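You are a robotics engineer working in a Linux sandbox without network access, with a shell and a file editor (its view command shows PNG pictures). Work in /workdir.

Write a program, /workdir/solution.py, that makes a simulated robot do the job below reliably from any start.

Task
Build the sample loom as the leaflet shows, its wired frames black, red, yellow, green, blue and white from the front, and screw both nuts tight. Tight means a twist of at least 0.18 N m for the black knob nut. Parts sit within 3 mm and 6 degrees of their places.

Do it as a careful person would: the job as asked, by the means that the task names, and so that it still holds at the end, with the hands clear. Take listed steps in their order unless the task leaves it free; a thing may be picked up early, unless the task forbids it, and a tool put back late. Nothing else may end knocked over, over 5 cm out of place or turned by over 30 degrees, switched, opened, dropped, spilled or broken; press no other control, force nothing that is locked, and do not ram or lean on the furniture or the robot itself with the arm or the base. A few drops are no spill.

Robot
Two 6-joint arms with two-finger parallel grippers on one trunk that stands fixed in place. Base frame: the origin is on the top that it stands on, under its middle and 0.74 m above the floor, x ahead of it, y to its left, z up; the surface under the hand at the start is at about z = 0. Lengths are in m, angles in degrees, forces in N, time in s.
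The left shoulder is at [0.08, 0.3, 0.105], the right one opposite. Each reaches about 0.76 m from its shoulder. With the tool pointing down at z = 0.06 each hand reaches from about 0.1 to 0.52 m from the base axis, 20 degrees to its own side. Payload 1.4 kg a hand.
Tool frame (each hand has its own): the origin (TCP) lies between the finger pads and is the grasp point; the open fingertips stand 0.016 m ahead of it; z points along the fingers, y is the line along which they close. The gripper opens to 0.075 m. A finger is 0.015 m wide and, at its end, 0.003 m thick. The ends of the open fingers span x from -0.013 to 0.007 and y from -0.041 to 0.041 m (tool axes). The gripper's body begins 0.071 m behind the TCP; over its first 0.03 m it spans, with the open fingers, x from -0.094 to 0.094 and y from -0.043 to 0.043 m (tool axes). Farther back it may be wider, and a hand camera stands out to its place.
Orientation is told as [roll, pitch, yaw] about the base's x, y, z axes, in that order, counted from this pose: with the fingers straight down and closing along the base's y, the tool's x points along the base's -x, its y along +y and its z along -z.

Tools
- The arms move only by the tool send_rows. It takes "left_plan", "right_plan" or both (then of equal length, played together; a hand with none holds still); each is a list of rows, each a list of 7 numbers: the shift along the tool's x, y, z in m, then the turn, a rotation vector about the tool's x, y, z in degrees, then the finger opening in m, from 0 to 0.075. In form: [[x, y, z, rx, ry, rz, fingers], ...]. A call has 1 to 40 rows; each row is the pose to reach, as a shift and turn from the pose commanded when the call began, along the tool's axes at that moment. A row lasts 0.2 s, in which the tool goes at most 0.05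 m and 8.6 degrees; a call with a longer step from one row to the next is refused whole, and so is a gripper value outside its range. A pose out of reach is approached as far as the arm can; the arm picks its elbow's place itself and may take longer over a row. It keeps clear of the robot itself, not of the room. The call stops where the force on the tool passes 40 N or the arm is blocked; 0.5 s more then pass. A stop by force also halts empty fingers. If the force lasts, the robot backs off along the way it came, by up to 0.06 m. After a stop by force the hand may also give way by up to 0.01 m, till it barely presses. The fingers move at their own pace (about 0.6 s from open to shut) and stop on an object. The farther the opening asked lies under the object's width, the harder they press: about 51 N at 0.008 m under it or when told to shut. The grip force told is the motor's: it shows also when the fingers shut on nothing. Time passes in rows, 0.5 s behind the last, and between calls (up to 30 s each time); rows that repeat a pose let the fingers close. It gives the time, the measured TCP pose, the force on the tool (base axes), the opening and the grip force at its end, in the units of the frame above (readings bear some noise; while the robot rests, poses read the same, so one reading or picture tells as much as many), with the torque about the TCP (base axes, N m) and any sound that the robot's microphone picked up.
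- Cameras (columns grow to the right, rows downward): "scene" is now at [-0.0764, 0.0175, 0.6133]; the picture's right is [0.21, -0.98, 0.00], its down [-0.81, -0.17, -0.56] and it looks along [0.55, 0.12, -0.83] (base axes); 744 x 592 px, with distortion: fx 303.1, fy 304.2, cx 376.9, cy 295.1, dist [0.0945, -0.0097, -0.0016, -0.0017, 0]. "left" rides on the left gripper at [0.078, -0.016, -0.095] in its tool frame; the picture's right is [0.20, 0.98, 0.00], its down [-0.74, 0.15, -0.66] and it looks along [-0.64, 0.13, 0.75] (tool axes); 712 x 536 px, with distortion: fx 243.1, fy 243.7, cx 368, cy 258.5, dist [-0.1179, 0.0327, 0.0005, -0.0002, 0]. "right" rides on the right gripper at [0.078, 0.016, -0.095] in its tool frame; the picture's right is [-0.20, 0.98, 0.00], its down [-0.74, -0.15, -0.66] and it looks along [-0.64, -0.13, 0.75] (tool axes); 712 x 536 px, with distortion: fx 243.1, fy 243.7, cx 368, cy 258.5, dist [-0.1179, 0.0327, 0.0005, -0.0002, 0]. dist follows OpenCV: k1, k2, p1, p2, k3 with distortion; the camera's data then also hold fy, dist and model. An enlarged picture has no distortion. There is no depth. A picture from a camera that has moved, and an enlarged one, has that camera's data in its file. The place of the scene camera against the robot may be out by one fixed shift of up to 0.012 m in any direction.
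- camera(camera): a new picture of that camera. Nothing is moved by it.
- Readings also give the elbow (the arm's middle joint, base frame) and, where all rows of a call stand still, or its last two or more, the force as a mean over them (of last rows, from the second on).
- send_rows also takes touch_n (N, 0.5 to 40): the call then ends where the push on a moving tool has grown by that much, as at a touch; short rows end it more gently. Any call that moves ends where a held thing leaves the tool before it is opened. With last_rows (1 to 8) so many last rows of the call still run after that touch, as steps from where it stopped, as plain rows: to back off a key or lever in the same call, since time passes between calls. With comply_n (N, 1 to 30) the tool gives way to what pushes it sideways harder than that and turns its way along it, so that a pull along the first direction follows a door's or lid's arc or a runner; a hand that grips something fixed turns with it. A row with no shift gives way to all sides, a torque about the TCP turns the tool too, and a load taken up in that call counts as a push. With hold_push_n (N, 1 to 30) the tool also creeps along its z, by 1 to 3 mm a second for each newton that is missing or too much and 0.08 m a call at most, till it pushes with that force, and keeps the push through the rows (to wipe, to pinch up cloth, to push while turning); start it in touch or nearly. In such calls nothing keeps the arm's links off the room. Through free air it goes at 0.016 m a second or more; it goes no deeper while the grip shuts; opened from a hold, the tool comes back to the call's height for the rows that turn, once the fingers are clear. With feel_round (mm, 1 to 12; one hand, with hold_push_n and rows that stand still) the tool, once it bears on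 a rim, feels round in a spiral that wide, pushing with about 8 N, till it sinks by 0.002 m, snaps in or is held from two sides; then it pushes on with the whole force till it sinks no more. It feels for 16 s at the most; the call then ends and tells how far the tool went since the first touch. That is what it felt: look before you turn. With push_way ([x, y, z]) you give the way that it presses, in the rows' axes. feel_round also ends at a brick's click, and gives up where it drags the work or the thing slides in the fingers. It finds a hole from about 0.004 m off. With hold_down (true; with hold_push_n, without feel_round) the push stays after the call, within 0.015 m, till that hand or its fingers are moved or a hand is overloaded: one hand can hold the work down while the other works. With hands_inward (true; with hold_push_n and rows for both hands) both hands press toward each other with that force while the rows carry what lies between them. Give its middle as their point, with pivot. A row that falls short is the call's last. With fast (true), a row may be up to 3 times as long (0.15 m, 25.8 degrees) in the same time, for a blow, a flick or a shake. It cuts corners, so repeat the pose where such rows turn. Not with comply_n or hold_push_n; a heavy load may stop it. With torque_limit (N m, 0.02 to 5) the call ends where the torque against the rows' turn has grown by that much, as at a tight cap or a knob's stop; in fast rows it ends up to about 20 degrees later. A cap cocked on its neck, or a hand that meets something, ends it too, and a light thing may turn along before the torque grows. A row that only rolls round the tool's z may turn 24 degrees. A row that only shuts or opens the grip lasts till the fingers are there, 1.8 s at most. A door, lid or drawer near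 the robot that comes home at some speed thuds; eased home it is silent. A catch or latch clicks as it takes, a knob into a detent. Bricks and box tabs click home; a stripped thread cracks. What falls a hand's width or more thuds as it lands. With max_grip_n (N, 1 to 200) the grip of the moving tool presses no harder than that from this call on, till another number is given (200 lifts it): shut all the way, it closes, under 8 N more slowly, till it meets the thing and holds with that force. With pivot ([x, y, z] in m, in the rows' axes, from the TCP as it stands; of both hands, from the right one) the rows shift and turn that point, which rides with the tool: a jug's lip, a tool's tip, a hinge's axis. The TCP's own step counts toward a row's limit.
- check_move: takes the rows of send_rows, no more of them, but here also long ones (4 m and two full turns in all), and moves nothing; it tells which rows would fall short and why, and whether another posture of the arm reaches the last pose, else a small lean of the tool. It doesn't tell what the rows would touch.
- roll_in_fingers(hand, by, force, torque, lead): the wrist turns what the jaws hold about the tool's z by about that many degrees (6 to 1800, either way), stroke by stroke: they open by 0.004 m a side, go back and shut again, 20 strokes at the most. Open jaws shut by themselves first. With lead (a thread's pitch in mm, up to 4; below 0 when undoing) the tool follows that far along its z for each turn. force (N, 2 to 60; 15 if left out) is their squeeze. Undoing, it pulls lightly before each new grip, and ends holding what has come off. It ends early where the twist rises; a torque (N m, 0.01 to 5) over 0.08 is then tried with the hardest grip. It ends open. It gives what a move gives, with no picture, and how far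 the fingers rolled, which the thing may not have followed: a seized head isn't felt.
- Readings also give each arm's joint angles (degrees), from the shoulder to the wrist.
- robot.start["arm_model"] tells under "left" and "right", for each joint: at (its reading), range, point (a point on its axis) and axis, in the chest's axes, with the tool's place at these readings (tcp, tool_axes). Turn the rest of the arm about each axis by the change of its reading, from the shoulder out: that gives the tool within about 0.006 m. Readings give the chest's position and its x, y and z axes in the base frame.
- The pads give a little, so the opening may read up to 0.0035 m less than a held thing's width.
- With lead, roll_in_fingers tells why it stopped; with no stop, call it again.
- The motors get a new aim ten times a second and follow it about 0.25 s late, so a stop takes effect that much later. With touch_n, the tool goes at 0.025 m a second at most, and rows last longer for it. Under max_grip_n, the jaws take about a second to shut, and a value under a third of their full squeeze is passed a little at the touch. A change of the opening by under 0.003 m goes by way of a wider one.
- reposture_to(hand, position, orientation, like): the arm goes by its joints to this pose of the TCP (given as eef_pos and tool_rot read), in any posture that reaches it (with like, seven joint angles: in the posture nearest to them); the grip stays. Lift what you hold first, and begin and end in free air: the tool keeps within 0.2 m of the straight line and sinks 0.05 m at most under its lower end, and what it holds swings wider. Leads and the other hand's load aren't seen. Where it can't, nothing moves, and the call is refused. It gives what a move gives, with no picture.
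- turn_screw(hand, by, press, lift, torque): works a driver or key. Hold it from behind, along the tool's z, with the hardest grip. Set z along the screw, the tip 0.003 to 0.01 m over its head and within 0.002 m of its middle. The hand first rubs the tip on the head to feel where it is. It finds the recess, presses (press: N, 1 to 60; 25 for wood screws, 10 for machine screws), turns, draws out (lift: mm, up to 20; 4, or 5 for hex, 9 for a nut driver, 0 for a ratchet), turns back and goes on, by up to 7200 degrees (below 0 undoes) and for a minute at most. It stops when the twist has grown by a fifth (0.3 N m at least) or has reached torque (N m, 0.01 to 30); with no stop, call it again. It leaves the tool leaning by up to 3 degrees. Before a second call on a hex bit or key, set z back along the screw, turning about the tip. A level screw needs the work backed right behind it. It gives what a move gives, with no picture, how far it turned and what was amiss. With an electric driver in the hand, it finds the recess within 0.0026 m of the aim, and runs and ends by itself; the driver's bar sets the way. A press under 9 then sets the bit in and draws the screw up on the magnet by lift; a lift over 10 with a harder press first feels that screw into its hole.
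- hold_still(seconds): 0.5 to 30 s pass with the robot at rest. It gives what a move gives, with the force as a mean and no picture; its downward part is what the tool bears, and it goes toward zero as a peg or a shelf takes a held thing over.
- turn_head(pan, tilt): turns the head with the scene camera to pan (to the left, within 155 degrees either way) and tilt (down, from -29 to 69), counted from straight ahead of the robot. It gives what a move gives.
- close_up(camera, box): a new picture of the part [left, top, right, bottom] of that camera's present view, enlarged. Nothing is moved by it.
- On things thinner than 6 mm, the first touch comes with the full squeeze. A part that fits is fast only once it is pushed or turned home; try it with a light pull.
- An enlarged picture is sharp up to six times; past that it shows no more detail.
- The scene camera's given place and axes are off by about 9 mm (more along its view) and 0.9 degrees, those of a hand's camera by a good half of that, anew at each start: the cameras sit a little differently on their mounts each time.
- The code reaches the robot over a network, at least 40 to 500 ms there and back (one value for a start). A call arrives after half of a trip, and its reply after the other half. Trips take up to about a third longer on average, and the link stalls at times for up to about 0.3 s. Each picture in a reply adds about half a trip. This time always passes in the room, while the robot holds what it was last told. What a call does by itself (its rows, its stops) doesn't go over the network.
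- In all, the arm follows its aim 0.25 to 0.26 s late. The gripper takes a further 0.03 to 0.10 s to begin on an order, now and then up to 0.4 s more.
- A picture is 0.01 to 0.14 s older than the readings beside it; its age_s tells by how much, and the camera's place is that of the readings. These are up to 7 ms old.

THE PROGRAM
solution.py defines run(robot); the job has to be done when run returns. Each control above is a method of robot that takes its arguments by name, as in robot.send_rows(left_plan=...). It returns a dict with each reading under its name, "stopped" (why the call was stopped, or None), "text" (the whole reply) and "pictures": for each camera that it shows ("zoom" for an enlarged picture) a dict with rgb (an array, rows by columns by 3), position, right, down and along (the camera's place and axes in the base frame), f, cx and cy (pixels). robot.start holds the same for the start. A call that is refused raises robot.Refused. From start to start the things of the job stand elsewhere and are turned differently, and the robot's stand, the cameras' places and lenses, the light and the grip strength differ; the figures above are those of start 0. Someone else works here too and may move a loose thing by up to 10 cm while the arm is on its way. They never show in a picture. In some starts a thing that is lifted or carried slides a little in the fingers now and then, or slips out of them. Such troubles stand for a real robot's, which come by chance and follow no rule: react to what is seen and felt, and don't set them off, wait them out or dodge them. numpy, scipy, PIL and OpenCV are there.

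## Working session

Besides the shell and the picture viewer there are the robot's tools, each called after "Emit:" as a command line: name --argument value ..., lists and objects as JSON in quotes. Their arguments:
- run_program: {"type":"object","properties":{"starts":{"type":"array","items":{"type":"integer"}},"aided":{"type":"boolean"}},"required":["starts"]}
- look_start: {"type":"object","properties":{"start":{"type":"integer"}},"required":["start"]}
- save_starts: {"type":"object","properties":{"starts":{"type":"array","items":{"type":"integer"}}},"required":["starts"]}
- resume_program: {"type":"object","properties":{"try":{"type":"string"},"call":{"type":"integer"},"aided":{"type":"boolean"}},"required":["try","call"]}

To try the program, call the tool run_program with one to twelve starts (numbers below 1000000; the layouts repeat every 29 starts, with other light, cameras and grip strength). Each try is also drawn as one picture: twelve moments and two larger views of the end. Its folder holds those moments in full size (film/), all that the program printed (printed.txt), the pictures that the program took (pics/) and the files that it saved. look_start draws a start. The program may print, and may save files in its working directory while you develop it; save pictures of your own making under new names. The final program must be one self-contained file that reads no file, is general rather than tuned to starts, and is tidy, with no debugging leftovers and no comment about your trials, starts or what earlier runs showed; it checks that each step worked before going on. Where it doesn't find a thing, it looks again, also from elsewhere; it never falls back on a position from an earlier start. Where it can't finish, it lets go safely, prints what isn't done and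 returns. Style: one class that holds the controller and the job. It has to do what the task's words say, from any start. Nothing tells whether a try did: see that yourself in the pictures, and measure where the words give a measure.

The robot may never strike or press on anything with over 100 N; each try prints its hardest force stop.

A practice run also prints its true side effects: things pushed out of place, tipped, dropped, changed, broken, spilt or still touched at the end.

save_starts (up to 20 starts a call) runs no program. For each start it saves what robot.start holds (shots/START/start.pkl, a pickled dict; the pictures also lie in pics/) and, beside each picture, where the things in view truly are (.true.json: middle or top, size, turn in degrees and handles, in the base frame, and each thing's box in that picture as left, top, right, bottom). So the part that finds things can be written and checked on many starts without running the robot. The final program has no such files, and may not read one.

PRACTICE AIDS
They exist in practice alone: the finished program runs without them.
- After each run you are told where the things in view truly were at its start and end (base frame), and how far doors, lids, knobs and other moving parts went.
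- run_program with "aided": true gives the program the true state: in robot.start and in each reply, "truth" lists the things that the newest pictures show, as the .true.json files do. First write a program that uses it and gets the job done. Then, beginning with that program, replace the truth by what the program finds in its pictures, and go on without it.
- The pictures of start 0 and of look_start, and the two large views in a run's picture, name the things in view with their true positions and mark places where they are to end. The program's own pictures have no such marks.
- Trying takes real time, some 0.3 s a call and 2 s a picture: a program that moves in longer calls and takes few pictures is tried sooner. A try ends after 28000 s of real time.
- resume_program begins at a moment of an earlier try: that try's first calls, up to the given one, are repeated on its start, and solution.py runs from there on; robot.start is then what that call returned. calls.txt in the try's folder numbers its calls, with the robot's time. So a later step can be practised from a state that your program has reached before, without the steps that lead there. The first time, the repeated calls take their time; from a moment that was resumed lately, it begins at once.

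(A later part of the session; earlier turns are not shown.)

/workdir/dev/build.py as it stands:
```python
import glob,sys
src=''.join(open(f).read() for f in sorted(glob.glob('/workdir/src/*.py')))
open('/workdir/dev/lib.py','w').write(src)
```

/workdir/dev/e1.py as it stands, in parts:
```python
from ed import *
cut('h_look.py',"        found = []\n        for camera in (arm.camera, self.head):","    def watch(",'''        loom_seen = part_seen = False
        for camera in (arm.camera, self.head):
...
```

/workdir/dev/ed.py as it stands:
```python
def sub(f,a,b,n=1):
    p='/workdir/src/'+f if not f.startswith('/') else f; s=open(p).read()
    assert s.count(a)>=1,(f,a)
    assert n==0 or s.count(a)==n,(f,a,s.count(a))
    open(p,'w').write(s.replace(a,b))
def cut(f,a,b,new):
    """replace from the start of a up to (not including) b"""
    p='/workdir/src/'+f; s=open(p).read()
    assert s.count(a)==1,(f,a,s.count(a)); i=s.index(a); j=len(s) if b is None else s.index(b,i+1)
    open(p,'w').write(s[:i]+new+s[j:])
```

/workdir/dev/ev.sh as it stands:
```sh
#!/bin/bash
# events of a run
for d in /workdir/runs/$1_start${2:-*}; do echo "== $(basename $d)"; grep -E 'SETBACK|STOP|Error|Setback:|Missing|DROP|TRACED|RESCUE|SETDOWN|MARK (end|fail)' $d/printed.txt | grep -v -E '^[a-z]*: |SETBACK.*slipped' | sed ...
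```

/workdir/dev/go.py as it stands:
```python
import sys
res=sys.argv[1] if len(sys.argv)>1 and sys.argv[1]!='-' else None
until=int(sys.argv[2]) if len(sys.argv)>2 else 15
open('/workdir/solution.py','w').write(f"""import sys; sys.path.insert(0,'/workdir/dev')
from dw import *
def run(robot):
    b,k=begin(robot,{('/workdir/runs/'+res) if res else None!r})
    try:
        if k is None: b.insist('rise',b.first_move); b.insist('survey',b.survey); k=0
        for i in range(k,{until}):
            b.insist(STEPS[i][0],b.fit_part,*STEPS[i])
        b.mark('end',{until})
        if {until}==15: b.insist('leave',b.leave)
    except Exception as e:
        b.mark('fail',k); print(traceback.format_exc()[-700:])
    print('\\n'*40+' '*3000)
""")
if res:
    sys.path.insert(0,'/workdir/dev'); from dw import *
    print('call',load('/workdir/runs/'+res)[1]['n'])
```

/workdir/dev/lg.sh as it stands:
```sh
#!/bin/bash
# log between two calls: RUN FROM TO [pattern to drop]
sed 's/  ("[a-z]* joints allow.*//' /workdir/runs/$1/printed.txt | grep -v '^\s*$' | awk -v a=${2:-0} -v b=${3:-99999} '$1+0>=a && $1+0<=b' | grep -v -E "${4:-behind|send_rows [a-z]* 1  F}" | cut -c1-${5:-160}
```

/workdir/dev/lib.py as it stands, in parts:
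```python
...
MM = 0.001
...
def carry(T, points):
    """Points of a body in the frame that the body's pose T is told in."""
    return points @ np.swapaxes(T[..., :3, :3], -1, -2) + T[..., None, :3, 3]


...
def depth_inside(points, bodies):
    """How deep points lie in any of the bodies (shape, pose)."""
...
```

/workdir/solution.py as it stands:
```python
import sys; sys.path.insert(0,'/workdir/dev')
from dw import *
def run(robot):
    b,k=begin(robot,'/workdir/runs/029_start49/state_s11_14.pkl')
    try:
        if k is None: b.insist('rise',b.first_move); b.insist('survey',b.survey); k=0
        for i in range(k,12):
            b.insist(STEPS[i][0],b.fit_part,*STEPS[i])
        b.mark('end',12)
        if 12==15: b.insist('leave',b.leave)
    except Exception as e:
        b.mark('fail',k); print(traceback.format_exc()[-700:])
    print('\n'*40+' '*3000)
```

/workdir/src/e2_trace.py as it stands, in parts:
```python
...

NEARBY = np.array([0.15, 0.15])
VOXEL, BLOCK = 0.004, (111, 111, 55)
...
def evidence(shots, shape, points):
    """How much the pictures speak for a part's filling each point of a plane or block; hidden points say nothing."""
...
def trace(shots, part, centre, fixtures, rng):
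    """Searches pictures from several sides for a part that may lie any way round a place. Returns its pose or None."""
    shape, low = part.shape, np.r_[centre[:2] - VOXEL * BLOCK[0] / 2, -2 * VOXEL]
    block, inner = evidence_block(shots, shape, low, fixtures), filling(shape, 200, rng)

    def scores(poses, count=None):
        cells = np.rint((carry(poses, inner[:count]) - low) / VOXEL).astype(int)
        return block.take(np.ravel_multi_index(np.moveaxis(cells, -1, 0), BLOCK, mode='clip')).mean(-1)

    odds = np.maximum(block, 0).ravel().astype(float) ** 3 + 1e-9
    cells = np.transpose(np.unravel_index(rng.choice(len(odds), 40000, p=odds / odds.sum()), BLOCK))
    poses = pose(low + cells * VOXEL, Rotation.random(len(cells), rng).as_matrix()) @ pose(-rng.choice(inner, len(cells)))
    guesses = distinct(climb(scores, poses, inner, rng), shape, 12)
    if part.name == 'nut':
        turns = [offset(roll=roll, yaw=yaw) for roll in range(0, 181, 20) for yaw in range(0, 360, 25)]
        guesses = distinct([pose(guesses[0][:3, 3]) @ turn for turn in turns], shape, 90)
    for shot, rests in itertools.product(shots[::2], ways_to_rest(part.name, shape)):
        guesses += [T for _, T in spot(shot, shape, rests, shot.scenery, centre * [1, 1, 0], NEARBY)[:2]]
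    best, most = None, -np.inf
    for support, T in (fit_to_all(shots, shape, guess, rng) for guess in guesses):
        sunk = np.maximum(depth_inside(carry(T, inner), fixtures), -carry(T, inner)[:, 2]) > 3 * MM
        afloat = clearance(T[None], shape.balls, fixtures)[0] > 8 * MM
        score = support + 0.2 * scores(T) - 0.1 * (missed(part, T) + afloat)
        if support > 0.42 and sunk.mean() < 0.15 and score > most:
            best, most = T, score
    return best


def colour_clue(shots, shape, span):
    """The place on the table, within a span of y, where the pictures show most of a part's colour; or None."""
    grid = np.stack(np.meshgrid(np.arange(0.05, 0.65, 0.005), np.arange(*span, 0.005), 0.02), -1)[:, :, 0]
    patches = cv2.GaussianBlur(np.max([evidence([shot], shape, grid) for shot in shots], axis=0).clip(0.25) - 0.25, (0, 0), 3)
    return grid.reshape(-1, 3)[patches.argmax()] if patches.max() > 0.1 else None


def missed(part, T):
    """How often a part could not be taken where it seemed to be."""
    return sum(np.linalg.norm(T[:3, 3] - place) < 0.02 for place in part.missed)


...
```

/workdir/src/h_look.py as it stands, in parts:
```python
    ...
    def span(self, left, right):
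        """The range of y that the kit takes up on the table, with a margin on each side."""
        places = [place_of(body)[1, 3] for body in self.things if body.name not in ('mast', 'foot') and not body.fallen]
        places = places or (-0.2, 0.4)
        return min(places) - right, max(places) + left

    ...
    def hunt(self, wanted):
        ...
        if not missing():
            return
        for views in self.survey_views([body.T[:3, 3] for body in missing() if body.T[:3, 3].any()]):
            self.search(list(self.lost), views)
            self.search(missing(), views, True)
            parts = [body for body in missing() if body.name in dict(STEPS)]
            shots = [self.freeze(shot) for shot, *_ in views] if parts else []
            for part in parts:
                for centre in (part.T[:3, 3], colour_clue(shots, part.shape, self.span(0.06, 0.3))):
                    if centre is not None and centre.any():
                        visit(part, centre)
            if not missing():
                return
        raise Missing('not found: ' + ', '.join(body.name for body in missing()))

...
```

```bash
cd /workdir; dev/lg.sh 030_start49 500 700 'behind' 175 | grep -E 'RISE|PICK|SETBACK|TRACED|lies|MARK|STOP| at ' | head -70; cat /tmp/u18.txt
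```

```text
 502  725.2 MARK s11_15
 523  780.0 TRACED black True [322.55  36.    88.03] up [0.07 0.1  0.99] [0.62 0.62 0.57 0.57] cpu 15
 523  780.0 PICK black left cost 1.1  grip [-6.36  0.   80.63] [ 0.71  0.   -0.71] [0. 1. 0.] w 22 lift [ 0.  0. 60.]
 536  805.9  at [0.3 1.7 40.9 | 4.95 -2.71 0.06] +- [0.1 0.1 0.1 | 0.06 0.12 0.08] in hand [1.0 -0.1 1.5 | -0.40 0.00 0.05]
 536  805.9   RISE 1.0 ['[0.3 0.3 0.9 | -0.40 -0.09 -0.05]', '[-0.4 0.4 0.1 | -0.29 0.07 -0.09]']
 539  808.5  at [0.3 1.9 40.2 | 2.60 -1.68 0.36] +- [0.1 0.1 0.1 | 0.06 0.12 0.08] in hand [1.1 -0.1 1.4 | -0.40 -0.04 0.06]
 539  808.5   RISE 3.2 ['[0.1 0.2 1.7 | -1.09 0.88 -0.12]', '[0.0 0.2 -0.2 | -1.28 0.03 -0.04]']
 543  812.8  at [-0.2 1.5 43.6 | 6.70 -4.15 0.44] +- [0.1 0.1 0.1 | 0.06 0.17 0.10] in hand [1.1 -0.1 1.4 | -0.38 0.07 0.02]
 543  812.8   RISE 1.8 ['[0.1 0.1 1.2 | 0.14 -0.34 -0.08]', '[-0.3 0.3 0.8 | 0.04 -0.13 0.01]']
 546  815.4  at [-0.1 2.7 46.5 | 6.85 -3.45 0.59] +- [0.1 0.1 0.1 | 0.06 0.13 0.08] in hand [1.1 -0.1 1.4 | -0.39 0.05 -0.04]
 546  815.4   RISE 3.7 ['[-0.2 0.3 3.2 | -0.83 0.32 -0.08]', '[-0.3 0.2 1.0 | -1.08 -0.20 -0.03]']
 550  819.0  at [0.2 1.9 41.2 | 4.87 -3.89 0.27] +- [0.1 0.1 0.1 | 0.06 0.14 0.09] in hand [1.0 -0.0 1.4 | -0.29 0.15 0.00]
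 550  819.0   RISE -0.0 ['[0.0 0.2 -0.0 | -0.65 -0.01 -0.08]', '[-0.1 0.4 -0.2 | -0.70 -0.01 -0.06]']
 553  821.4  at [0.2 1.6 45.1 | 2.68 -4.05 0.31] +- [0.1 0.1 0.1 | 0.06 0.12 0.09] in hand [1.1 -0.0 1.4 | -0.26 0.06 -0.01]
 553  821.4   RISE 0.4 ['[0.2 0.2 0.1 | 0.02 -0.13 -0.14]', '[-0.2 0.3 -0.0 | -0.74 -0.02 0.04]']
 556  823.8  at [-0.0 1.5 47.2 | 1.10 -4.57 0.53] +- [0.1 0.1 0.1 | 0.06 0.11 0.09] in hand [1.0 0.0 1.4 | -0.25 0.12 0.02]
 556  823.8   RISE 0.5 ['[0.2 0.1 0.2 | -0.08 -0.18 -0.14]', '[-0.4 0.4 -0.2 | -0.76 -0.04 0.01]']
 559  826.2  at [0.2 1.5 48.4 | -0.66 -4.98 0.81] +- [0.1 0.1 0.1 | 0.06 0.11 0.09] in hand [1.0 0.0 1.5 | -0.24 0.15 -0.02]
 559  826.2   RISE -0.2 ['[0.1 0.0 -0.5 | -0.13 0.20 -0.13]', '[0.2 0.5 -0.8 | -0.48 -0.15 -0.17]']
 562  828.6  at [0.0 1.5 52.7 | -0.88 -4.72 0.71] +- [0.2 0.1 0.1 | 0.06 0.10 0.09] in hand [1.0 0.1 1.4 | -0.18 0.10 0.02]
 562  828.6   RISE 0.2 ['[0.1 0.3 -0.4 | 0.09 0.20 -0.10]', '[-0.4 0.5 -0.1 | -0.59 -0.17 -0.07]']
 565  831.0  at [-0.4 1.5 56.5 | -0.59 -4.60 0.53] +- [0.2 0.1 0.1 | 0.06 0.10 0.09] in hand [1.0 -0.0 1.5 | -0.25 0.13 -0.03]
 565  831.0   RISE 0.7 ['[0.3 0.2 0.4 | 0.03 -0.19 -0.11]', '[-0.5 0.5 0.2 | -0.46 -0.24 -0.04]']
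 568  833.4  at [-1.0 1.3 62.3 | -0.58 -4.53 0.30] +- [0.1 0.1 0.1 | 0.05 0.10 0.08] in hand [1.1 0.0 1.3 | -0.21 0.00 0.00]
 568  833.4   RISE 0.4 ['[0.3 0.1 0.2 | 0.04 -0.11 -0.09]', '[-0.4 0.4 -0.0 | -0.57 -0.22 -0.01]']
 571  835.9  at [-0.6 0.7 69.6 | -0.81 -5.09 0.33] +- [0.1 0.1 0.1 | 0.05 0.10 0.08] in hand [1.0 -0.0 1.4 | -0.24 0.16 -0.01]
 571  835.9   RISE 0.6 ['[0.5 0.0 0.2 | 0.02 -0.20 -0.13]', '[-0.5 0.5 0.1 | -0.32 -0.24 -0.06]']
 574  837.9  at [0.1 1.7 71.9 | -0.78 -5.06 0.46] +- [0.1 0.1 0.1 | 0.05 0.10 0.08] in hand [1.0 -0.1 1.5 | -0.31 0.17 -0.06]
 574  837.9   RISE 0.7 ['[0.3 0.2 0.2 | -0.04 -0.12 -0.11]', '[-0.5 0.5 0.3 | -0.53 -0.24 -0.06]']
 577  840.3  at [-0.7 1.7 75.0 | -0.52 -4.63 0.59] +- [0.1 0.1 0.1 | 0.05 0.10 0.08] in hand [1.0 -0.1 1.5 | -0.34 0.10 -0.06]
 577  840.3   RISE 0.4 ['[0.5 0.1 -0.0 | 0.00 -0.13 -0.10]', '[-0.5 0.5 0.1 | -0.45 -0.19 -0.06]']
 580  842.9  at [-2.0 3.6 82.3 | -0.12 -4.86 0.18] +- [0.1 0.1 0.1 | 0.05 0.10 0.08] in hand [1.0 -0.1 1.5 | -0.27 0.21 -0.07]
 580  842.9   RISE 0.4 ['[0.4 0.1 0.0 | 0.06 -0.08 -0.12]', '[-0.6 0.6 0.1 | -0.26 -0.15 -0.03]']
 583  845.4  at [-2.4 2.4 83.8 | -0.12 -4.45 0.13] +- [0.1 0.1 0.1 | 0.05 0.10 0.07] in hand [1.0 -0.0 1.4 | -0.26 0.16 -0.07]
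 583  845.4   RISE 0.5 ['[0.4 0.2 0.1 | 0.11 -0.10 -0.12]', '[-0.5 0.5 0.2 | -0.25 -0.19 -0.07]']
 586  848.0  at [-1.1 4.1 89.8 | -0.32 -4.40 0.60] +- [0.1 0.1 0.1 | 0.05 0.10 0.07] in hand [1.0 -0.0 1.4 | -0.25 0.12 -0.08]
 586  848.0   RISE 0.2 ['[0.5 0.2 -0.1 | 0.07 -0.13 -0.09]', '[-0.4 0.5 -0.0 | -0.37 -0.15 0.03]']
 589  850.4  at [-2.2 2.7 98.7 | -0.79 -4.82 0.62] +- [0.1 0.1 0.1 | 0.05 0.10 0.07] in hand [1.0 -0.1 1.4 | -0.27 0.11 -0.08]
 589  850.4   RISE 0.3 ['[0.4 0.2 -0.0 | 0.12 -0.08 -0.10]', '[-0.4 0.5 -0.0 | -0.36 -0.17 -0.01]']
 592  852.4  at [1.2 -1.3 101.5 | -0.93 -5.21 0.58] +- [0.1 0.1 0.1 | 0.05 0.10 0.07] in hand [1.1 -0.1 1.4 | -0.29 0.10 -0.12]
 592  852.4   RISE 0.2 ['[0.4 0.1 -0.1 | 0.10 -0.09 -0.07]', '[-0.4 0.5 -0.1 | -0.39 -0.17 0.03]']
 595  854.9  at [-1.4 2.2 103.9 | -0.44 -4.70 0.40] +- [0.1 0.1 0.1 | 0.05 0.10 0.07] in hand [1.0 -0.1 1.4 | -0.29 0.11 -0.10]
 595  854.9   RISE 0.3 ['[0.4 0.1 -0.1 | 0.04 -0.10 -0.06]', '[-0.5 0.5 0.0 | -0.41 -0.16 0.04]']
 598  857.4  at [-0.6 3.5 107.6 | -0.18 -4.78 0.58] +- [0.1 0.1 0.1 | 0.05 0.10 0.07] in hand [1.0 -0.0 1.4 | -0.26 0.12 -0.11]
 598  857.4   RISE 0.2 ['[0.5 0.1 -0.1 | 0.08 -0.11 -0.08]', '[-0.4 0.6 -0.1 | -0.34 -0.17 0.08]']
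 604  861.2  at [-1.3 1.1 99.4 | 0.32 0.30 -0.32] +- [0.1 0.1 0.1 | 0.05 0.09 0.07] in hand [1.0 -0.1 1.5 | -0.33 0.10 -0.10]
 608  864.0  at [-0.7 -3.4 95.4 | -3.29 0.97 -0.11] +- [0.1 0.1 0.1 | 0.05 0.08 0.06] in hand [1.1 -0.1 1.4 | -0.27 0.02 -0.16]
 612  869.3  at [-1.0 0.9 71.7 | 0.37 0.25 -0.04] +- [0.1 0.1 0.1 | 0.05 0.09 0.07] in hand [1.0 -0.0 1.5 | -0.23 0.09 -0.13]
 619  878.3  at [-0.4 -0.2 0.5 | 0.38 0.12 0.33] +- [0.1 0.1 0.1 | 0.06 0.12 0.10] in hand [0.9 0.2 1.6 | -0.02 -0.15 0.02]
 623  882.0  lies black [-41.5 -0.2 46.1 | -0.05 -0.37 0.20]
 623  882.0 MARK end
028_start20/0144   side   s 0.85 ev 0.37 sunk 0.00 at [382. 371.  37.]
028_start20/0162   side   s 0.87 ev 0.40 sunk 0.00 at [382. 371.  37.]
028_start20/0198   side   s 0.86 ev 0.42 sunk 0.00 at [381. 370.  38.]
028_start18/0132   warp   s 0.63 ev 1.10 sunk 0.00 at [351. -93.  83.]
028_start18/0168   warp   s 0.64 ev 1.06 sunk 0.00 at [351. -93.  83.]
028_start23/0299   bar    s 0.66 ev 0.23 sunk 0.00 at [513.  11.  44.]
028_start18/1175   nut    s 0.64 ev 1.19 sunk 0.03 at [447. 296.  13.]
028_start18/0244   cloth  s 0.47 ev 0.23 sunk 0.00 at [314.  31.  74.]
028_start18/0313   bar    s 0.75 ev 0.34 sunk 0.00 at [490. 208.  18.]
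028_start18/0457   white  s 0.64 ev 1.01 sunk 0.00 at [443.  51. 101.]
028_start18/0509   white  s 0.74 ev 1.46 sunk 0.00 at [174.  69.   7.]
028_start18/0694   blue   s 0.72 ev 1.21 sunk 0.00 at [ 426. -193.    5.]
028_start18/0804   green  s 0.74 ev 1.30 sunk 0.00 at [400.  47. 135.]
028_start18/0998   black  s 0.62 ev 0.87 sunk 0.00 at [467. 104.  67.]
028_start18/1082   rail   s 0.74 ev 0.83 sunk 0.07 at [377. 197.   5.]
028_start20/0050   side   s 0.85 ev 0.55 sunk 0.10 at [427. 260.   4.]
028_start23/0098   side   s 0.66 ev 0.03 sunk 0.00 at [367. 359.  25.]
028_start23/0225   cloth  s 0.46 ev 0.97 sunk 0.00 at [ 162. -118.   17.]
029_start49/0523   black  s 0.62 ev 1.21 sunk 0.00 at [322.  36.  88.]
029_start50/0088   side   s 0.86 ev 0.45 sunk 0.00 at [405. 226.  18.]
029_start50/0226   cloth  s 0.59 ev 0.89 sunk 0.00 at [194.  73.  15.]
029_start50/0438   blue   s 0.76 ev 1.24 sunk 0.00 at [ 446. -119.   22.]
029_start50/0550   green  s 0.61 ev -0.47 sunk 1.30 at [ 529. -149.    6.]
029_start50/0719   black 
029_start50/0735   black  s 0.54 ev -0.01 sunk 0.02 at [543. 310.   3.]
029_start50/0750   black  s 0.49 ev -0.03 sunk 0.02 at [543. 279.   3.]
029_start50/0766   black 
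029_start50/0786   black 
029_start50/0814   black 
029_start50/0870   black 
029_start54/0112   side   s 0.86 ev 0.32 sunk 0.00 at [423. 223.  11.]
029_start54/0300   bar    s 0.68 ev 0.31 sunk 0.00 at [478.  43.  77.]
029_start54/0417   white  s 0.68 ev 1.37 sunk 0.00 at [ 386. -199.   20.]
029_start54/0500   blue   s 0.78 ev 1.19 sunk 0.00 at [ 452. -151.   24.]
029_start54/0612   green  s 0.66 ev 1.23 sunk 0.00 at [439. -63.  72.]
029_start54/0767   red    s 0.73 ev 1.29 sunk 0.00 at [ 454. -126.   29.]
029_start55/0052   side   s 0.63 ev 0.04 sunk 0.00 at [388. 338.  -1.]
029_start55/0190   cloth  s 0.51 ev 0.84 sunk 0.00 at [ 131. -117.   17.]
029_start55/0335   white  s 0.72 ev 1.32 sunk 0.00 at [ 305. -148.   61.]
029_start55/0590   yellow s 0.63 ev 0.68 sunk 0.00 at [372.  37.  45.]
029_start55/0750   rail   s 0.66 ev 0.35 sunk 0.00 at [443. 161.  64.]
029_start55/0869   rail   s 0.59 ev 0.56 sunk 0.00 at [133. -60.  22.]
029_start55/0949   rail   s 0.61 ev 0.61 sunk 0.00 at [122.  48.  21.]
029_start55/1037   rail   s 0.54 ev 0.55 sunk 0.00 at [171. -31.  21.]
029_start55/1265   rail   s 0.63 ev 0.33 sunk 0.00 at [ 183. -647.    9.]
029_start55/1346   nut    s 0.63 ev 0.98 sunk 0.02 at [379. -62. 160.]
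029_start56/0058   side   s 0.68 ev 0.14 sunk 0.00 at [384. -10.  27.]
029_start56/0681   nut   
029_start57/0132   warp   s 0.63 ev 1.29 sunk 0.00 at [438. 149.  51.]
029_start57/0627   nut    s 0.65 ev 1.09 sunk 0.01 at [357.  47. 160.]
```

```bash
cd /workdir; grep -H "SETBACK.*not where" runs/0[12]*/printed.txt | sed -E 's/runs\///; s/\/printed.txt:/ /' | awk '{$1=$1};1' | cut -c1-120 | head -40; cat > /tmp/e2.py <<'E'
import sys; sys.path.insert(0,'/workdir/dev')
from ed import *
sub('e2_trace.py','''        sunk = np.maximum(depth_inside(carry(T, inner), fixtures), -carry(T, inner)[:, 2]) > 3 * MM
''','''        sunk = np.maximum(depth_inside(carry(T, inner), fixtures), -carry(T, inner)[:, 2]).clip(0, 3 * MM).mean()
''')
sub('e2_trace.py','''        if support > 0.42 and sunk.mean() < 0.15 and score > most:''','''        if support > 0.42 and sunk < 0.6 * MM and scores(T) > (-0.1 if part.name in WOODEN else 0.25) and score > most:''')
sub('e2_trace.py','''NEARBY = ''','''WOODEN = ('side', 'cloth', 'bar', 'rail')
NEARBY = ''')
cut('e2_trace.py','def colour_clue','def missed','''def colour_clues(shots, shape, span):
    """The places on the table, within a span of y, where the pictures show a part's colour; the clearest comes first."""
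    grid = np.stack(np.meshgrid(np.arange(0.0, 0.65, 0.005), np.arange(*span, 0.005), 0.02), -1)[:, :, 0]
    patches = cv2.GaussianBlur(np.max([evidence([shot], shape, grid) for shot in shots], axis=0).clip(0.25) - 0.25, (0, 0), 3)
    peaks = (patches == cv2.dilate(patches, np.ones((31, 31)))) & (patches > 0.1)
    return list(grid[peaks][np.argsort(-patches[peaks])])


''')
sub('h_look.py','''                for centre in (part.T[:3, 3], colour_clue(shots, part.shape, self.span(0.06, 0.3))):
                    if centre is not None and centre.any():
''','''                for centre in [part.T[:3, 3]] + colour_clues(shots, part.shape, self.span(0.06, 0.4))[:2]:
                    if centre.any():
''')
E
python3 /tmp/e2.py; python3 dev/build.py; cat dev/u8.py | head -30; ls runs/029_start50/state_s*
```

```text
019_start14 72 128.7 SETBACK side it is not where it was
019_start2 953 1553.2 SETBACK nut it is not where it was
019_start3 19 77.4 SETBACK side it is not where it was
019_start5 56 143.9 SETBACK side it is not where it was
019_start5 62 157.2 SETBACK side it is not where it was
019_start5 68 170.5 SETBACK side it is not where it was
023_start62 775 1124.4 SETBACK nut it is not where it was
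026_start140 66 124.5 SETBACK side it is not where it was
029_start49 552 838.9 SETBACK black the base is not where it was
029_start50 697 1157.3 SETBACK black it is not where it was
029_start50 1065 2526.8 SETBACK black it is not where it was
029_start56 182 403.8 SETBACK cloth it is not where it was
from dw import *
np.set_printoptions(legacy='1.25')
def get(path):
    b,e=load(glob.glob('/workdir/runs/'+path.replace('/','/drops/')+'*')[0])
    for sh in e['shots']: sh.image=sh.image.astype('f4')
    return b,e
if __name__=='__main__':
  ims=[]
  for p in sys.argv[1:]:
    b,e=get(p); real=lib.fit_to_all; res=[]
    def spy(*a): r=real(*a); res.append(r); return r
    lib.fit_to_all=spy; T=trace(e['shots'],e['part'],e['centre'],b.fixtures(),b.rng); lib.fit_to_all=real
    res.sort(key=lambda r:-r[0]); print(p,e['centre'],None if T is None else (T[:3,3]*1000,T[2,:3]))
    for s,X in res[:6]: print('   %.2f'%s,X[:3,3]*1000,X[2,:3])
    body=make_body('x',res[0][1] if T is None else T,e['part'].shape)
    for k in range(5):
        sh=e['shots'][min(k,len(e['shots'])-1)]
        ims.append(cv2.resize(draw(sh,[body],sh.scenery+[body],2),(400,300),interpolation=cv2.INTER_AREA))
  mont(ims,5)
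runs/029_start50/state_s0_1.pkl
runs/029_start50/state_s10_16.pkl
runs/029_start50/state_s11_17.pkl
runs/029_start50/state_s11_18.pkl
runs/029_start50/state_s11_19.pkl
runs/029_start50/state_s11_20.pkl
runs/029_start50/state_s11_21.pkl
runs/029_start50/state_s11_22.pkl
runs/029_start50/state_s11_23.pkl
runs/029_start50/state_s11_24.pkl
runs/029_start50/state_s11_25.pkl
runs/029_start50/state_s11_26.pkl
runs/029_start50/state_s11_27.pkl
runs/029_start50/state_s11_28.pkl
runs/029_start50/state_s1_2.pkl
runs/029_start50/state_s1_3.pkl
runs/029_start50/state_s2_4.pkl
runs/029_start50/state_s3_5.pkl
runs/029_start50/state_s3_6.pkl
runs/029_start50/state_s4_7.pkl
runs/029_start50/state_s5_8.pkl
runs/029_start50/state_s5_9.pkl
runs/029_start50/state_s6_10.pkl
runs/029_start50/state_s7_11.pkl
runs/029_start50/state_s7_12.pkl
runs/029_start50/state_s8_13.pkl
runs/029_start50/state_s8_14.pkl
runs/029_start50/state_s9_15.pkl
```

```bash
cd /workdir; sed -i 's/np.arange(0.0, 0.65, 0.005)/np.arange(0.05, 0.65, 0.005)/' src/e2_trace.py; python3 dev/build.py; python3 dev/go.py 029_start50/state_s8_14.pkl 10; cp solution.py /tmp/s50.py;  python3 dev/go.py 029_start55/state_s12_21.pkl 13; cp solution.py /tmp/s55.py; cp /tmp/s50.py solution.py
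```

```text
call 529
call 928
```

Emit:
resume_program --try "029_start50" --call 529

```text
start 50: the program ran to its end; ended at 1195 s after 161 calls; force stops 0; side effects: none; picture: runs/031_start50/film.png
truly, at the start (base frame, m): loom base middle [0.374, 0.071, 0.078], turned -90.0 degrees; loom side frame middle [0.363, 0.503, 0.058], turned -92.0 degrees; loom side frame middle [0.355, 0.422, 0.064], turned -90.0 degrees; red heddle shaft middle [0.457, -0.142, 0.047], turned -90.0 degrees; yellow heddle shaft middle [0.352, -0.142, 0.047], turned -90.0 degrees; green heddle shaft middle [0.492, -0.142, 0.047], turned -90.0 degrees; blue heddle shaft middle [0.422, -0.142, 0.047], turned -90.0 degrees; black reed middle [0.527, -0.142, 0.047], turned -90.0 degrees; white raddle middle [0.387, -0.142, 0.047], turned -90.0 degrees; purple warp beam middle [0.248, -0.152, 0.016], turned -93.0 degrees; bare cloth beam middle [0.137, -0.016, 0.016], turned 60.0 degrees; cross bar middle [0.29, 0.312, 0.008], turned -9.0 degrees; cross bar middle [0.298, 0.376, 0.008], turned -7.0 degrees; top rail middle [0.284, 0.25, 0.006], turned 3.0 degrees; black knob nut middle [0.453, 0.274, 0.008], turned -112.0 degrees; black knob nut middle [0.461, 0.326, 0.008], turned -93.0 degrees
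truly, at the end (base frame, m): loom base middle [0.374, 0.071, 0.078], turned -90.0 degrees; loom side frame middle [0.375, 0.143, 0.074], turned 90.0 degrees; loom side frame middle [0.374, 0.0, 0.074], turned -90.0 degrees; red heddle shaft middle [0.458, -0.139, 0.047], turned -90.0 degrees; yellow heddle shaft middle [0.366, 0.071, 0.087], turned -90.0 degrees; green heddle shaft middle [0.382, 0.072, 0.087], turned 90.0 degrees; blue heddle shaft middle [0.398, 0.071, 0.087], turned 90.0 degrees; black reed middle [0.527, -0.142, 0.047], turned -90.0 degrees; white raddle middle [0.417, 0.072, 0.087], turned -90.0 degrees; purple warp beam middle [0.455, 0.07, 0.051], turned -90.0 degrees; bare cloth beam middle [0.295, 0.072, 0.051], turned 90.0 degrees; cross bar middle [0.264, 0.071, 0.068], turned -90.0 degrees; cross bar middle [0.486, 0.071, 0.068], turned -90.0 degrees; top rail middle [0.284, 0.25, 0.006], turned 3.0 degrees; black knob nut middle [0.438, 0.3, 0.008], turned -168.0 degrees; black knob nut middle [0.47, 0.338, 0.008], turned -37.0 degrees
```

```bash
cd /workdir; dev/ev.sh 031 50 150 30; cp /tmp/s55.py solution.py; dev/lg.sh 029_start50 420 640 'behind' 175 | grep -E 'PICK|SETDOWN|DROP' | cut -c1-150
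```

```text
== 031_start50
550 TRACED green False [496 -52 256] up [ 0.58 -0.02 0.82] [0.62 0.61 0.34 0.27] cpu 11
569 TRACED green True [ 516 -493 3.82] up [ 1. -0. 0.01] [0.78 0.78 0.78 0.78] cpu 13
569 PICK green right cost 2.0 RESCUE w 22 lift [ 0. 0. 30]
589 SETDOWN green [ 250 -150 0. ] up [0. 0. 1.] yaw 167
690 MARK end
 438  766.5 PICK blue right cost 8.2 RESCUE grip [-14.53   0.    71.65] [ 1.   -0.   -0.04] [-0. -1.  0.] w 22 lift [  0.   0. 110.]
 463  825.9 SETDOWN blue [108.94   7.84   5.  ] up [-1.  0.  0.] yaw -32
 463  825.9 PICK blue right cost 3.7  grip [-7.79  0.   78.28] [ 0.87  0.   -0.5 ] [0. 1. 0.] w 22 lift [ 0.  0. 30.]
 512  885.3 PICK green right cost 2.7  grip [-0.   -6.89 78.96] [ 0.    0.77 -0.64] [-1.  0.  0.] w 6 lift [ 0.  0. 30.]
 525  908.3 DROP green 13 25 [495.81 -52.04 256.12]
 550  961.8 PICK green right cost 2.5  grip [-7.37  0.   79.17] [ 0.82  0.   -0.57] [0. 1. 0.] w 22 lift [25.71  0.   30.64]
 604 1040.7 PICK yellow right cost 1.4  grip [-0.   -6.36 70.63] [ 0.    0.71 -0.71] [-1.  0.  0.] w 6 lift [ 0.  0. 30.]
```

Emit:
resume_program --try "029_start55" --call 928

```text
start 55: the program ran to its end; ended at 2304 s after 145 calls; force stops 1, the hardest at 40 N; side effects: none; picture: runs/032_start55/film.png
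truly, at the start (base frame, m): loom base middle [0.38, 0.046, 0.078], turned -88.0 degrees; loom side frame middle [0.355, 0.424, 0.064], turned -90.0 degrees; loom side frame middle [0.355, 0.372, 0.064], turned -90.0 degrees; red heddle shaft middle [0.457, -0.192, 0.047], turned -90.0 degrees; yellow heddle shaft middle [0.352, -0.192, 0.047], turned -90.0 degrees; green heddle shaft middle [0.492, -0.192, 0.047], turned -90.0 degrees; blue heddle shaft middle [0.422, -0.192, 0.047], turned -90.0 degrees; black reed middle [0.527, -0.192, 0.047], turned -90.0 degrees; white raddle middle [0.387, -0.192, 0.047], turned -90.0 degrees; purple warp beam middle [0.273, -0.196, 0.016], turned -85.0 degrees; bare cloth beam middle [0.106, -0.107, 0.016], turned -7.0 degrees; cross bar middle [0.2, 0.27, 0.008], turned 175.0 degrees; cross bar middle [0.303, 0.329, 0.008], turned -2.0 degrees; top rail middle [0.356, 0.214, 0.006], turned 180.0 degrees; black knob nut middle [0.428, 0.303, 0.008], turned -71.0 degrees; black knob nut middle [0.495, 0.282, 0.008], turned -104.0 degrees
truly, at the end (base frame, m): loom base middle [0.38, 0.046, 0.078], turned -88.0 degrees; loom side frame middle [0.378, 0.117, 0.074], turned -88.0 degrees; loom side frame middle [0.383, -0.026, 0.074], turned -88.0 degrees; red heddle shaft middle [0.356, 0.044, 0.087], turned -88.0 degrees; yellow heddle shaft middle [0.372, 0.045, 0.087], turned -88.0 degrees; green heddle shaft middle [0.389, 0.045, 0.087], turned -88.0 degrees; blue heddle shaft middle [0.404, 0.047, 0.087], turned -88.0 degrees; black reed middle [0.338, 0.044, 0.087], turned -88.0 degrees; white raddle middle [0.422, 0.047, 0.087], turned 92.0 degrees; bare cloth beam middle [0.301, 0.043, 0.051], turned 92.0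 degrees; cross bar middle [0.269, 0.041, 0.068], turned 92.0 degrees; cross bar middle [0.492, 0.049, 0.068], turned -88.0 degrees; top rail middle [0.381, 0.046, 0.137], turned 92.0 degrees; black knob nut middle [0.428, 0.303, 0.008], turned -71.0 degrees; black knob nut middle [0.495, 0.282, 0.008], turned -104.0 degrees; leaflet middle [0.645, 0.161, 0.133], turned -88.0 degrees
```

```bash
cd /workdir; dev/ev.sh 032 55 150 30; python3 dev/go.py - 15; grep -o "start[0-9]*" <(ls runs) | sort -u | tr '\n' ' '
```

```text
== 032_start55
949 TRACED rail True [122 47 20 ] up [-1. -0. 0.] [0.61 0.6 0.34 0.3 ] cpu 9
949 PICK rail left cost 4.4 RESCUE w 12 lift [ 0. 0. 30]
957 SETBACK rail the fingers did not close on it
980 TRACED rail True [122 48 21 ] up [1. 0. 0.] [0.59 0.59 0.59 0.59] cpu 9
980 PICK rail left cost 4.4 RESCUE w 12 lift [ 0. 0. 30]
1005 SETDOWN rail [ 223 -234 20] up [0.88 0. 0.47] yaw 144
1025 TRACED rail True [ 211 -231 7.26] up [-0. 0.01 1. ] [0.72 0.72 0.72 0.54] cpu 17
1073 MARK end
start0 start1 start102 start103 start104 start13 start135 start136 start137 start138 start139 start14 start140 start141 start142 start143 start18 start19 start2 start20 start21 start22 start23 start24 start29 start3 start30 start31 start32 start35 start37 start41 start42 start45 start47 start49 start5 start50 start51 start53 start54 start55 start56 start57 start59 start60 start61 start62 start7 start71 start8 start82 start93 start95 start96 start97 start98 start99 
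```

```bash
cd /workdir; dev/lg.sh 032_start55 949 958 'behind' 175 | sed "s/('stops so far.*//" | head -30; cat solution.py | head -8
```

```text
 949 2016.0   find stand False  
 949 2016.0   see left base+rack+side+side OK score 0.71 sup 0.72 n 892  [2.1 1.5 0.3 | 0.31 -0.11 0.06] cpu 0.2
 949 2016.0 TRACED rail True [122.25  47.89  20.8 ] up [-1. -0.  0.] [0.61 0.6  0.34 0.3 ] cpu 9
 949 2016.0 PICK rail left cost 4.4 RESCUE grip [-21.05  -0.36  -0.  ] [ 1.   -0.08  0.  ] [-0.  0.  1.] w 12 lift [ 0.  0. 30.]
 950 2028.6    . send_rows left 13  F [0.4, 0.3, -0.5] M [0.02, -0.02, -0.02] w 0.036 0.0  
 951 2029.7    . reposture_to left   F [0.8, -0.1, 0.5] M [0.03, 0.02, -0.03] w 0.036 0.0  
 952 2029.7   see left rail OK score 0.48 sup 0.52 n 188 wide 0.65 [-22.1 21.3 -1.6 | -0.38 -2.41 3.20] cpu 0.3
 953 2032.3    . send_rows left 4  F [-0.2, -0.1, 0.8] M [0.02, -0.02, -0.01] w 0.036 0.1  
 953 2032.3   settled [-0.0 -0.8 -0.3 | -0.17 0.25 0.00]
 954 2034.3    . send_rows left 6  F [-0.6, 0.7, 0.4] M [0.03, 0.0, 0.02] w 0.036 0.0  
 955 2034.3   see left rail OK score 0.40 sup 0.43 n 182 wide 0.50 [-8.5 21.2 -2.9 | -0.14 -1.12 -0.02] cpu 0.3
 956 2037.0    . send_rows left 4  F [-0.5, -2.2, 0.6] M [-0.03, -0.01, 0.0] w 0.036 0.2  
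 956 2037.0   settled [0.3 -0.5 -0.3 | 0.16 0.03 0.19]
 957 2038.4    . send_rows left 1 {'max_grip_n': 200} F [-0.4, -0.5, 0.0] M [0.0, 0.02, 0.06] w 0.0 38.3  
 957 2038.4 SETBACK rail the fingers did not close on it
 958 2039.7    . send_rows left 1 {'max_grip_n': 200} F [-0.6, -0.2, 0.1] M [-0.05, -0.01, 0.02] w 0.0241 0.0  
import sys; sys.path.insert(0,'/workdir/dev')
from dw import *
def run(robot):
    b,k=begin(robot,None)
    try:
        if k is None: b.insist('rise',b.first_move); b.insist('survey',b.survey); k=0
        for i in range(k,15):
            b.insist(STEPS[i][0],b.fit_part,*STEPS[i])
```

```bash
cd /workdir; awk 'length>120 {printf "%s:%d:%d: %s\n", FILENAME, FNR, length, $0}' src/*.py | cut -c5- ; python3 -m pyflakes dev/lib.py 2>&1 | head; cat dev/build.py
```

```text
c_kit.py:88:121:         (133, (s * 56, s * 86), (16, 26)), (8.5, (s * 92.5, s * 109.5), (16, 131)), (4, (s * 97, s * 105), (131, 155)))])
c_kit.py:97:122:     kit['nut'] = make_kind([cylinder((0, 0), radius, 'z', low, high, material, 0, 32) for radius, low, high, material in (
c_kit.py:107:127:                             [(48, 48, (0, 12)), (34, 34, (12, 70)), ((-70, 16), 28, (70, 200)), ((-140, -12), 28, (200, 600))])
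c_kit.py:112:123:     kit['palm'] = make_kind([box((-94, 15), 50, (-101, -66), 'finger'), cylinder((-44, 0), 34, 'z', -260, -101, 'finger')],
e1_search.py:15:128:                            focal=np.full(2, eye[2] / pitch), centre=8 - flat.min(0), size=np.ptp(flat, axis=0).astype(int) + 16)
e1_search.py:22:124:     clear = (cast(eye, rays, [(b.shape, place_of(b)) for b in scenery])[3] < 0) & in_picture(shot, pixels(shot, eye + rays))
e1_search.py:56:122:         keys = np.c_[np.arctan2(marks.normal[:, 1], marks.normal[:, 0]) * 8 / np.pi, 4 * marks.unsigned, 4 * marks.signed]
e2_trace.py:18:122:     """Half-size pictures of how much better a part's colour explains each pixel than the scenery, and of its distance."""
e2_trace.py:37:125:         usual = np.where(cv2.dilate(mask, np.ones((5, 5))), np.minimum(usual, material_misfit(image, colours[index])), usual)
e2_trace.py:47:130:         better, distance = [cv2.remap(picture, spots / 2 - 0.25, None, cv2.INTER_LINEAR, borderValue=0).reshape(points.shape[:-1])
e2_trace.py:55:122:     """The evidence for a part in a block of cells; it cannot be inside other things, in the table or beyond the block."""
e2_trace.py:106:122:     poses = pose(low + cells * VOXEL, Rotation.random(len(cells), rng).as_matrix()) @ pose(-rng.choice(inner, len(cells)))
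e2_trace.py:124:121:     """The places on the table, within a span of y, where the pictures show a part's colour; the clearest comes first."""
e2_trace.py:126:126:     patches = cv2.GaussianBlur(np.max([evidence([shot], shape, grid) for shot in shots], axis=0).clip(0.25) - 0.25, (0, 0), 3)
f1_grips.py:8:127:         return [((x, 0, z), 0, 12, z - 12, abs(x) * 0.02 + (103 - z) * 0.01) for x in (-32, -16, 0, 16, 32) for z in (103, 85)]
f1_grips.py:23:124:     return np.array([offset(yaw=yaw, pitch=roll) for yaw, roll in turns]), np.array([0.02 * abs(roll) for _, roll in turns])
f1_grips.py:40:126:     """The angles, rolled about its length, at which a part may be left, and what each costs. At the odd ones it tips over."""
f1_grips.py:60:121:         tips, pads = carry(tools, np.array([(-3.9, 0, 16), (6.1, 0, 16)]) * MM), carry(tools, np.array([(0, 0, 9)]) * MM)
f1_grips.py:63:129:         grips.append(make_grip(shape, mount, tools, width, cost + 0.015 * np.abs(tilts - 10) + 0.08 * np.maximum(0, tilts - 45)))
f1_grips.py:110:126:     return pose(tools[..., :3, 3] + way * np.asarray(distance)[..., None] / np.maximum(way[..., 2:], 0.5), tools[..., :3, :3])
f2_paths.py:71:121:         found = np.vstack([*lifted[1:], middles + rng.standard_normal((count, 6)) * rng.uniform(2, scatter, (count, 1))])
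f2_paths.py:76:121:         path = [goal] if passable(start, goal) else short_path(start, goal, vias(240, 20), passable, 0.012 / margin, rng)
g_robot.py:24:126:          + [('warp', offset(80, z=51)), ('cloth', offset(-80, z=51)), ('bar', offset(111, z=68)), ('bar', offset(-111, z=68))]
g_robot.py:33:130: SLANTS = np.array([(rot('z', yaw) @ rot('y', slant))[:, 2] for slant in (0, 20, 40) for yaw in range(0, 360 if slant else 1, 45)])
g_robot.py:125:127:         tool = self.track(make_body(hand, T, self.kit['palm']), np.diag(np.r_[ARM_ERRORS.ravel() ** 2, np.diag(ARM_RESIDUAL)]))
g_robot.py:208:121:             reply = self.call('reposture_to', hand=arm.hand, position=arm.aim[:3, 3].tolist(), orientation=turn.tolist(),
g_robot.py:230:123:             surplus = (aim - arm.read - arm.droop - way * play) * (way * arm.way > 0.9) * (np.abs(arm.read - start) > 0.12)
g_robot.py:266:121:             balls = np.vstack([balls, np.c_[carry(arm.load.T, arm.load.shape.balls[:, :3]), arm.load.shape.balls[:, 3]]])
g_robot.py:352:129:                 result.score -= 2 * max(0, colour_misfit(shot, body, others, self.rng) - 0.12) * (body.name in ('cloth', 'warp'))
h_look.py:16:125:         """Brings a hand's camera over a place, from another side than in the earlier pictures. Returns a picture or None."""
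h_look.py:22:129:         tools = tool_pose(centre * [1, 1, 0] - rot('z', bearing)[..., 0] * back[:, None] + np.outer(z, [0, 0, 1]), bearing, tilt)
h_look.py:56:121:                 self.search([body for body in self.lost if body.name != part.name], [(shot, centre * [1, 1, 0], NEARBY)])
h_look.py:102:123:         hidden = [place_of(body)[:3, 3] + [0.06, 0.08, 0] for body in self.things if body.name in ('side', 'base', 'rack')]
i_plan.py:18:135:                 close = np.minimum(clearance(tools[kept], fingers, obstacles, False), clearance(tools[kept], fingers, []) + 0.004) / MM
i_plan.py:21:125:                 trunk = np.linalg.norm(carry(tools[kept], np.vstack([fingers, housing])[:, :3]) - TRUNK, axis=-1).min(1) / MM
i_plan.py:22:128:                 crowded = np.maximum(0, [14 - wide, 5 - wide, 4 - close, 45 - own, 88 - trunk]).T @ [0.08, 0.4, 0.2, 0.04, 0.07]
i_plan.py:31:121:         snags = depth_inside(carry(T, filling(part.shape, 300, self.rng)) + shifts[:, :, None], others).mean(2).cumsum(1)
i_plan.py:44:121:         costs[kept[~slides_off(tools[kept], part.shape, T, np.vstack(hand_balls(arm.camera.T, width + 0.009)))]] = np.inf
i_plan.py:54:123:                 taking = self.taking_costs(arm, part, held, grip.width, lift).reshape(len(turns), -1) + turn_costs[:, None]
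i_plan.py:59:129:                 giving = self.posture_costs(arm, ways, grip.width + 0.004, self.fixtures(part)) + self.blindness(arm, part, held)
i_plan.py:71:123:         """Random shifts and turns that lay a part, from a pose at the origin, clear of things on the table or the base."""
i_plan.py:80:138:         on_base = self.base.T @ [offset(y=y, z=16, yaw=yaw + turn) for y in range(-30, 31, 10) for yaw in (-8, 0, 8) for turn in (0, 180)]
i_plan.py:84:121:         """The best of some options (arm, grips, width, costs) to leave a part on a free spot, upright if that can be."""
i_plan.py:93:129:                 usable = (np.abs(tools[..., 2, 1]) < (0.5 if lean % 90 else 0.3)) & (tools[..., 2, 2] < -0.25) & (costs < np.inf)
i_plan.py:100:141:                 totals = self.posture_costs(arm, [tools, withdrawn(tools, 0.04), withdrawn(tools, 0.07)], width + 0.012, self.fixtures(part))
i_plan.py:110:126:         """The best arm and grip to take up a part that cannot be fitted as it lies, and to leave it lying better; or None."""
i_plan.py:112:121:         options = [(arm, grip.tools, grip.width, grip.costs + self.taking_costs(arm, part, grip.tools, grip.width, lift))
j_job.py:52:127:             rocks = (levelled(T) if T[2, 2] > 0.96 else T) @ nudge(self.rng.standard_normal((20, 6)) * sizes(1, 2.5) * scatter)
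j_job.py:62:126:         """Leads the held part to a pose in small steps, or back if a side frame comes along. Returns whether it got there."""
j_job.py:124:127:         right, left = sorted((carry(side.T, np.array([(x, 0, z - 0.016)]))[0] for side in self.marks[1:3]), key=lambda p: p[1])
j_job.py:358:129:                      or [part for part in parts if np.linalg.norm((self.base.T @ seat - place_of(part))[:3, 3]) < 0.03] or parts)
python3.13: No module named pyflakes
import glob,sys
src=''.join(open(f).read() for f in sorted(glob.glob('/workdir/src/*.py')))
open('/workdir/dev/lib.py','w').write(src)
```

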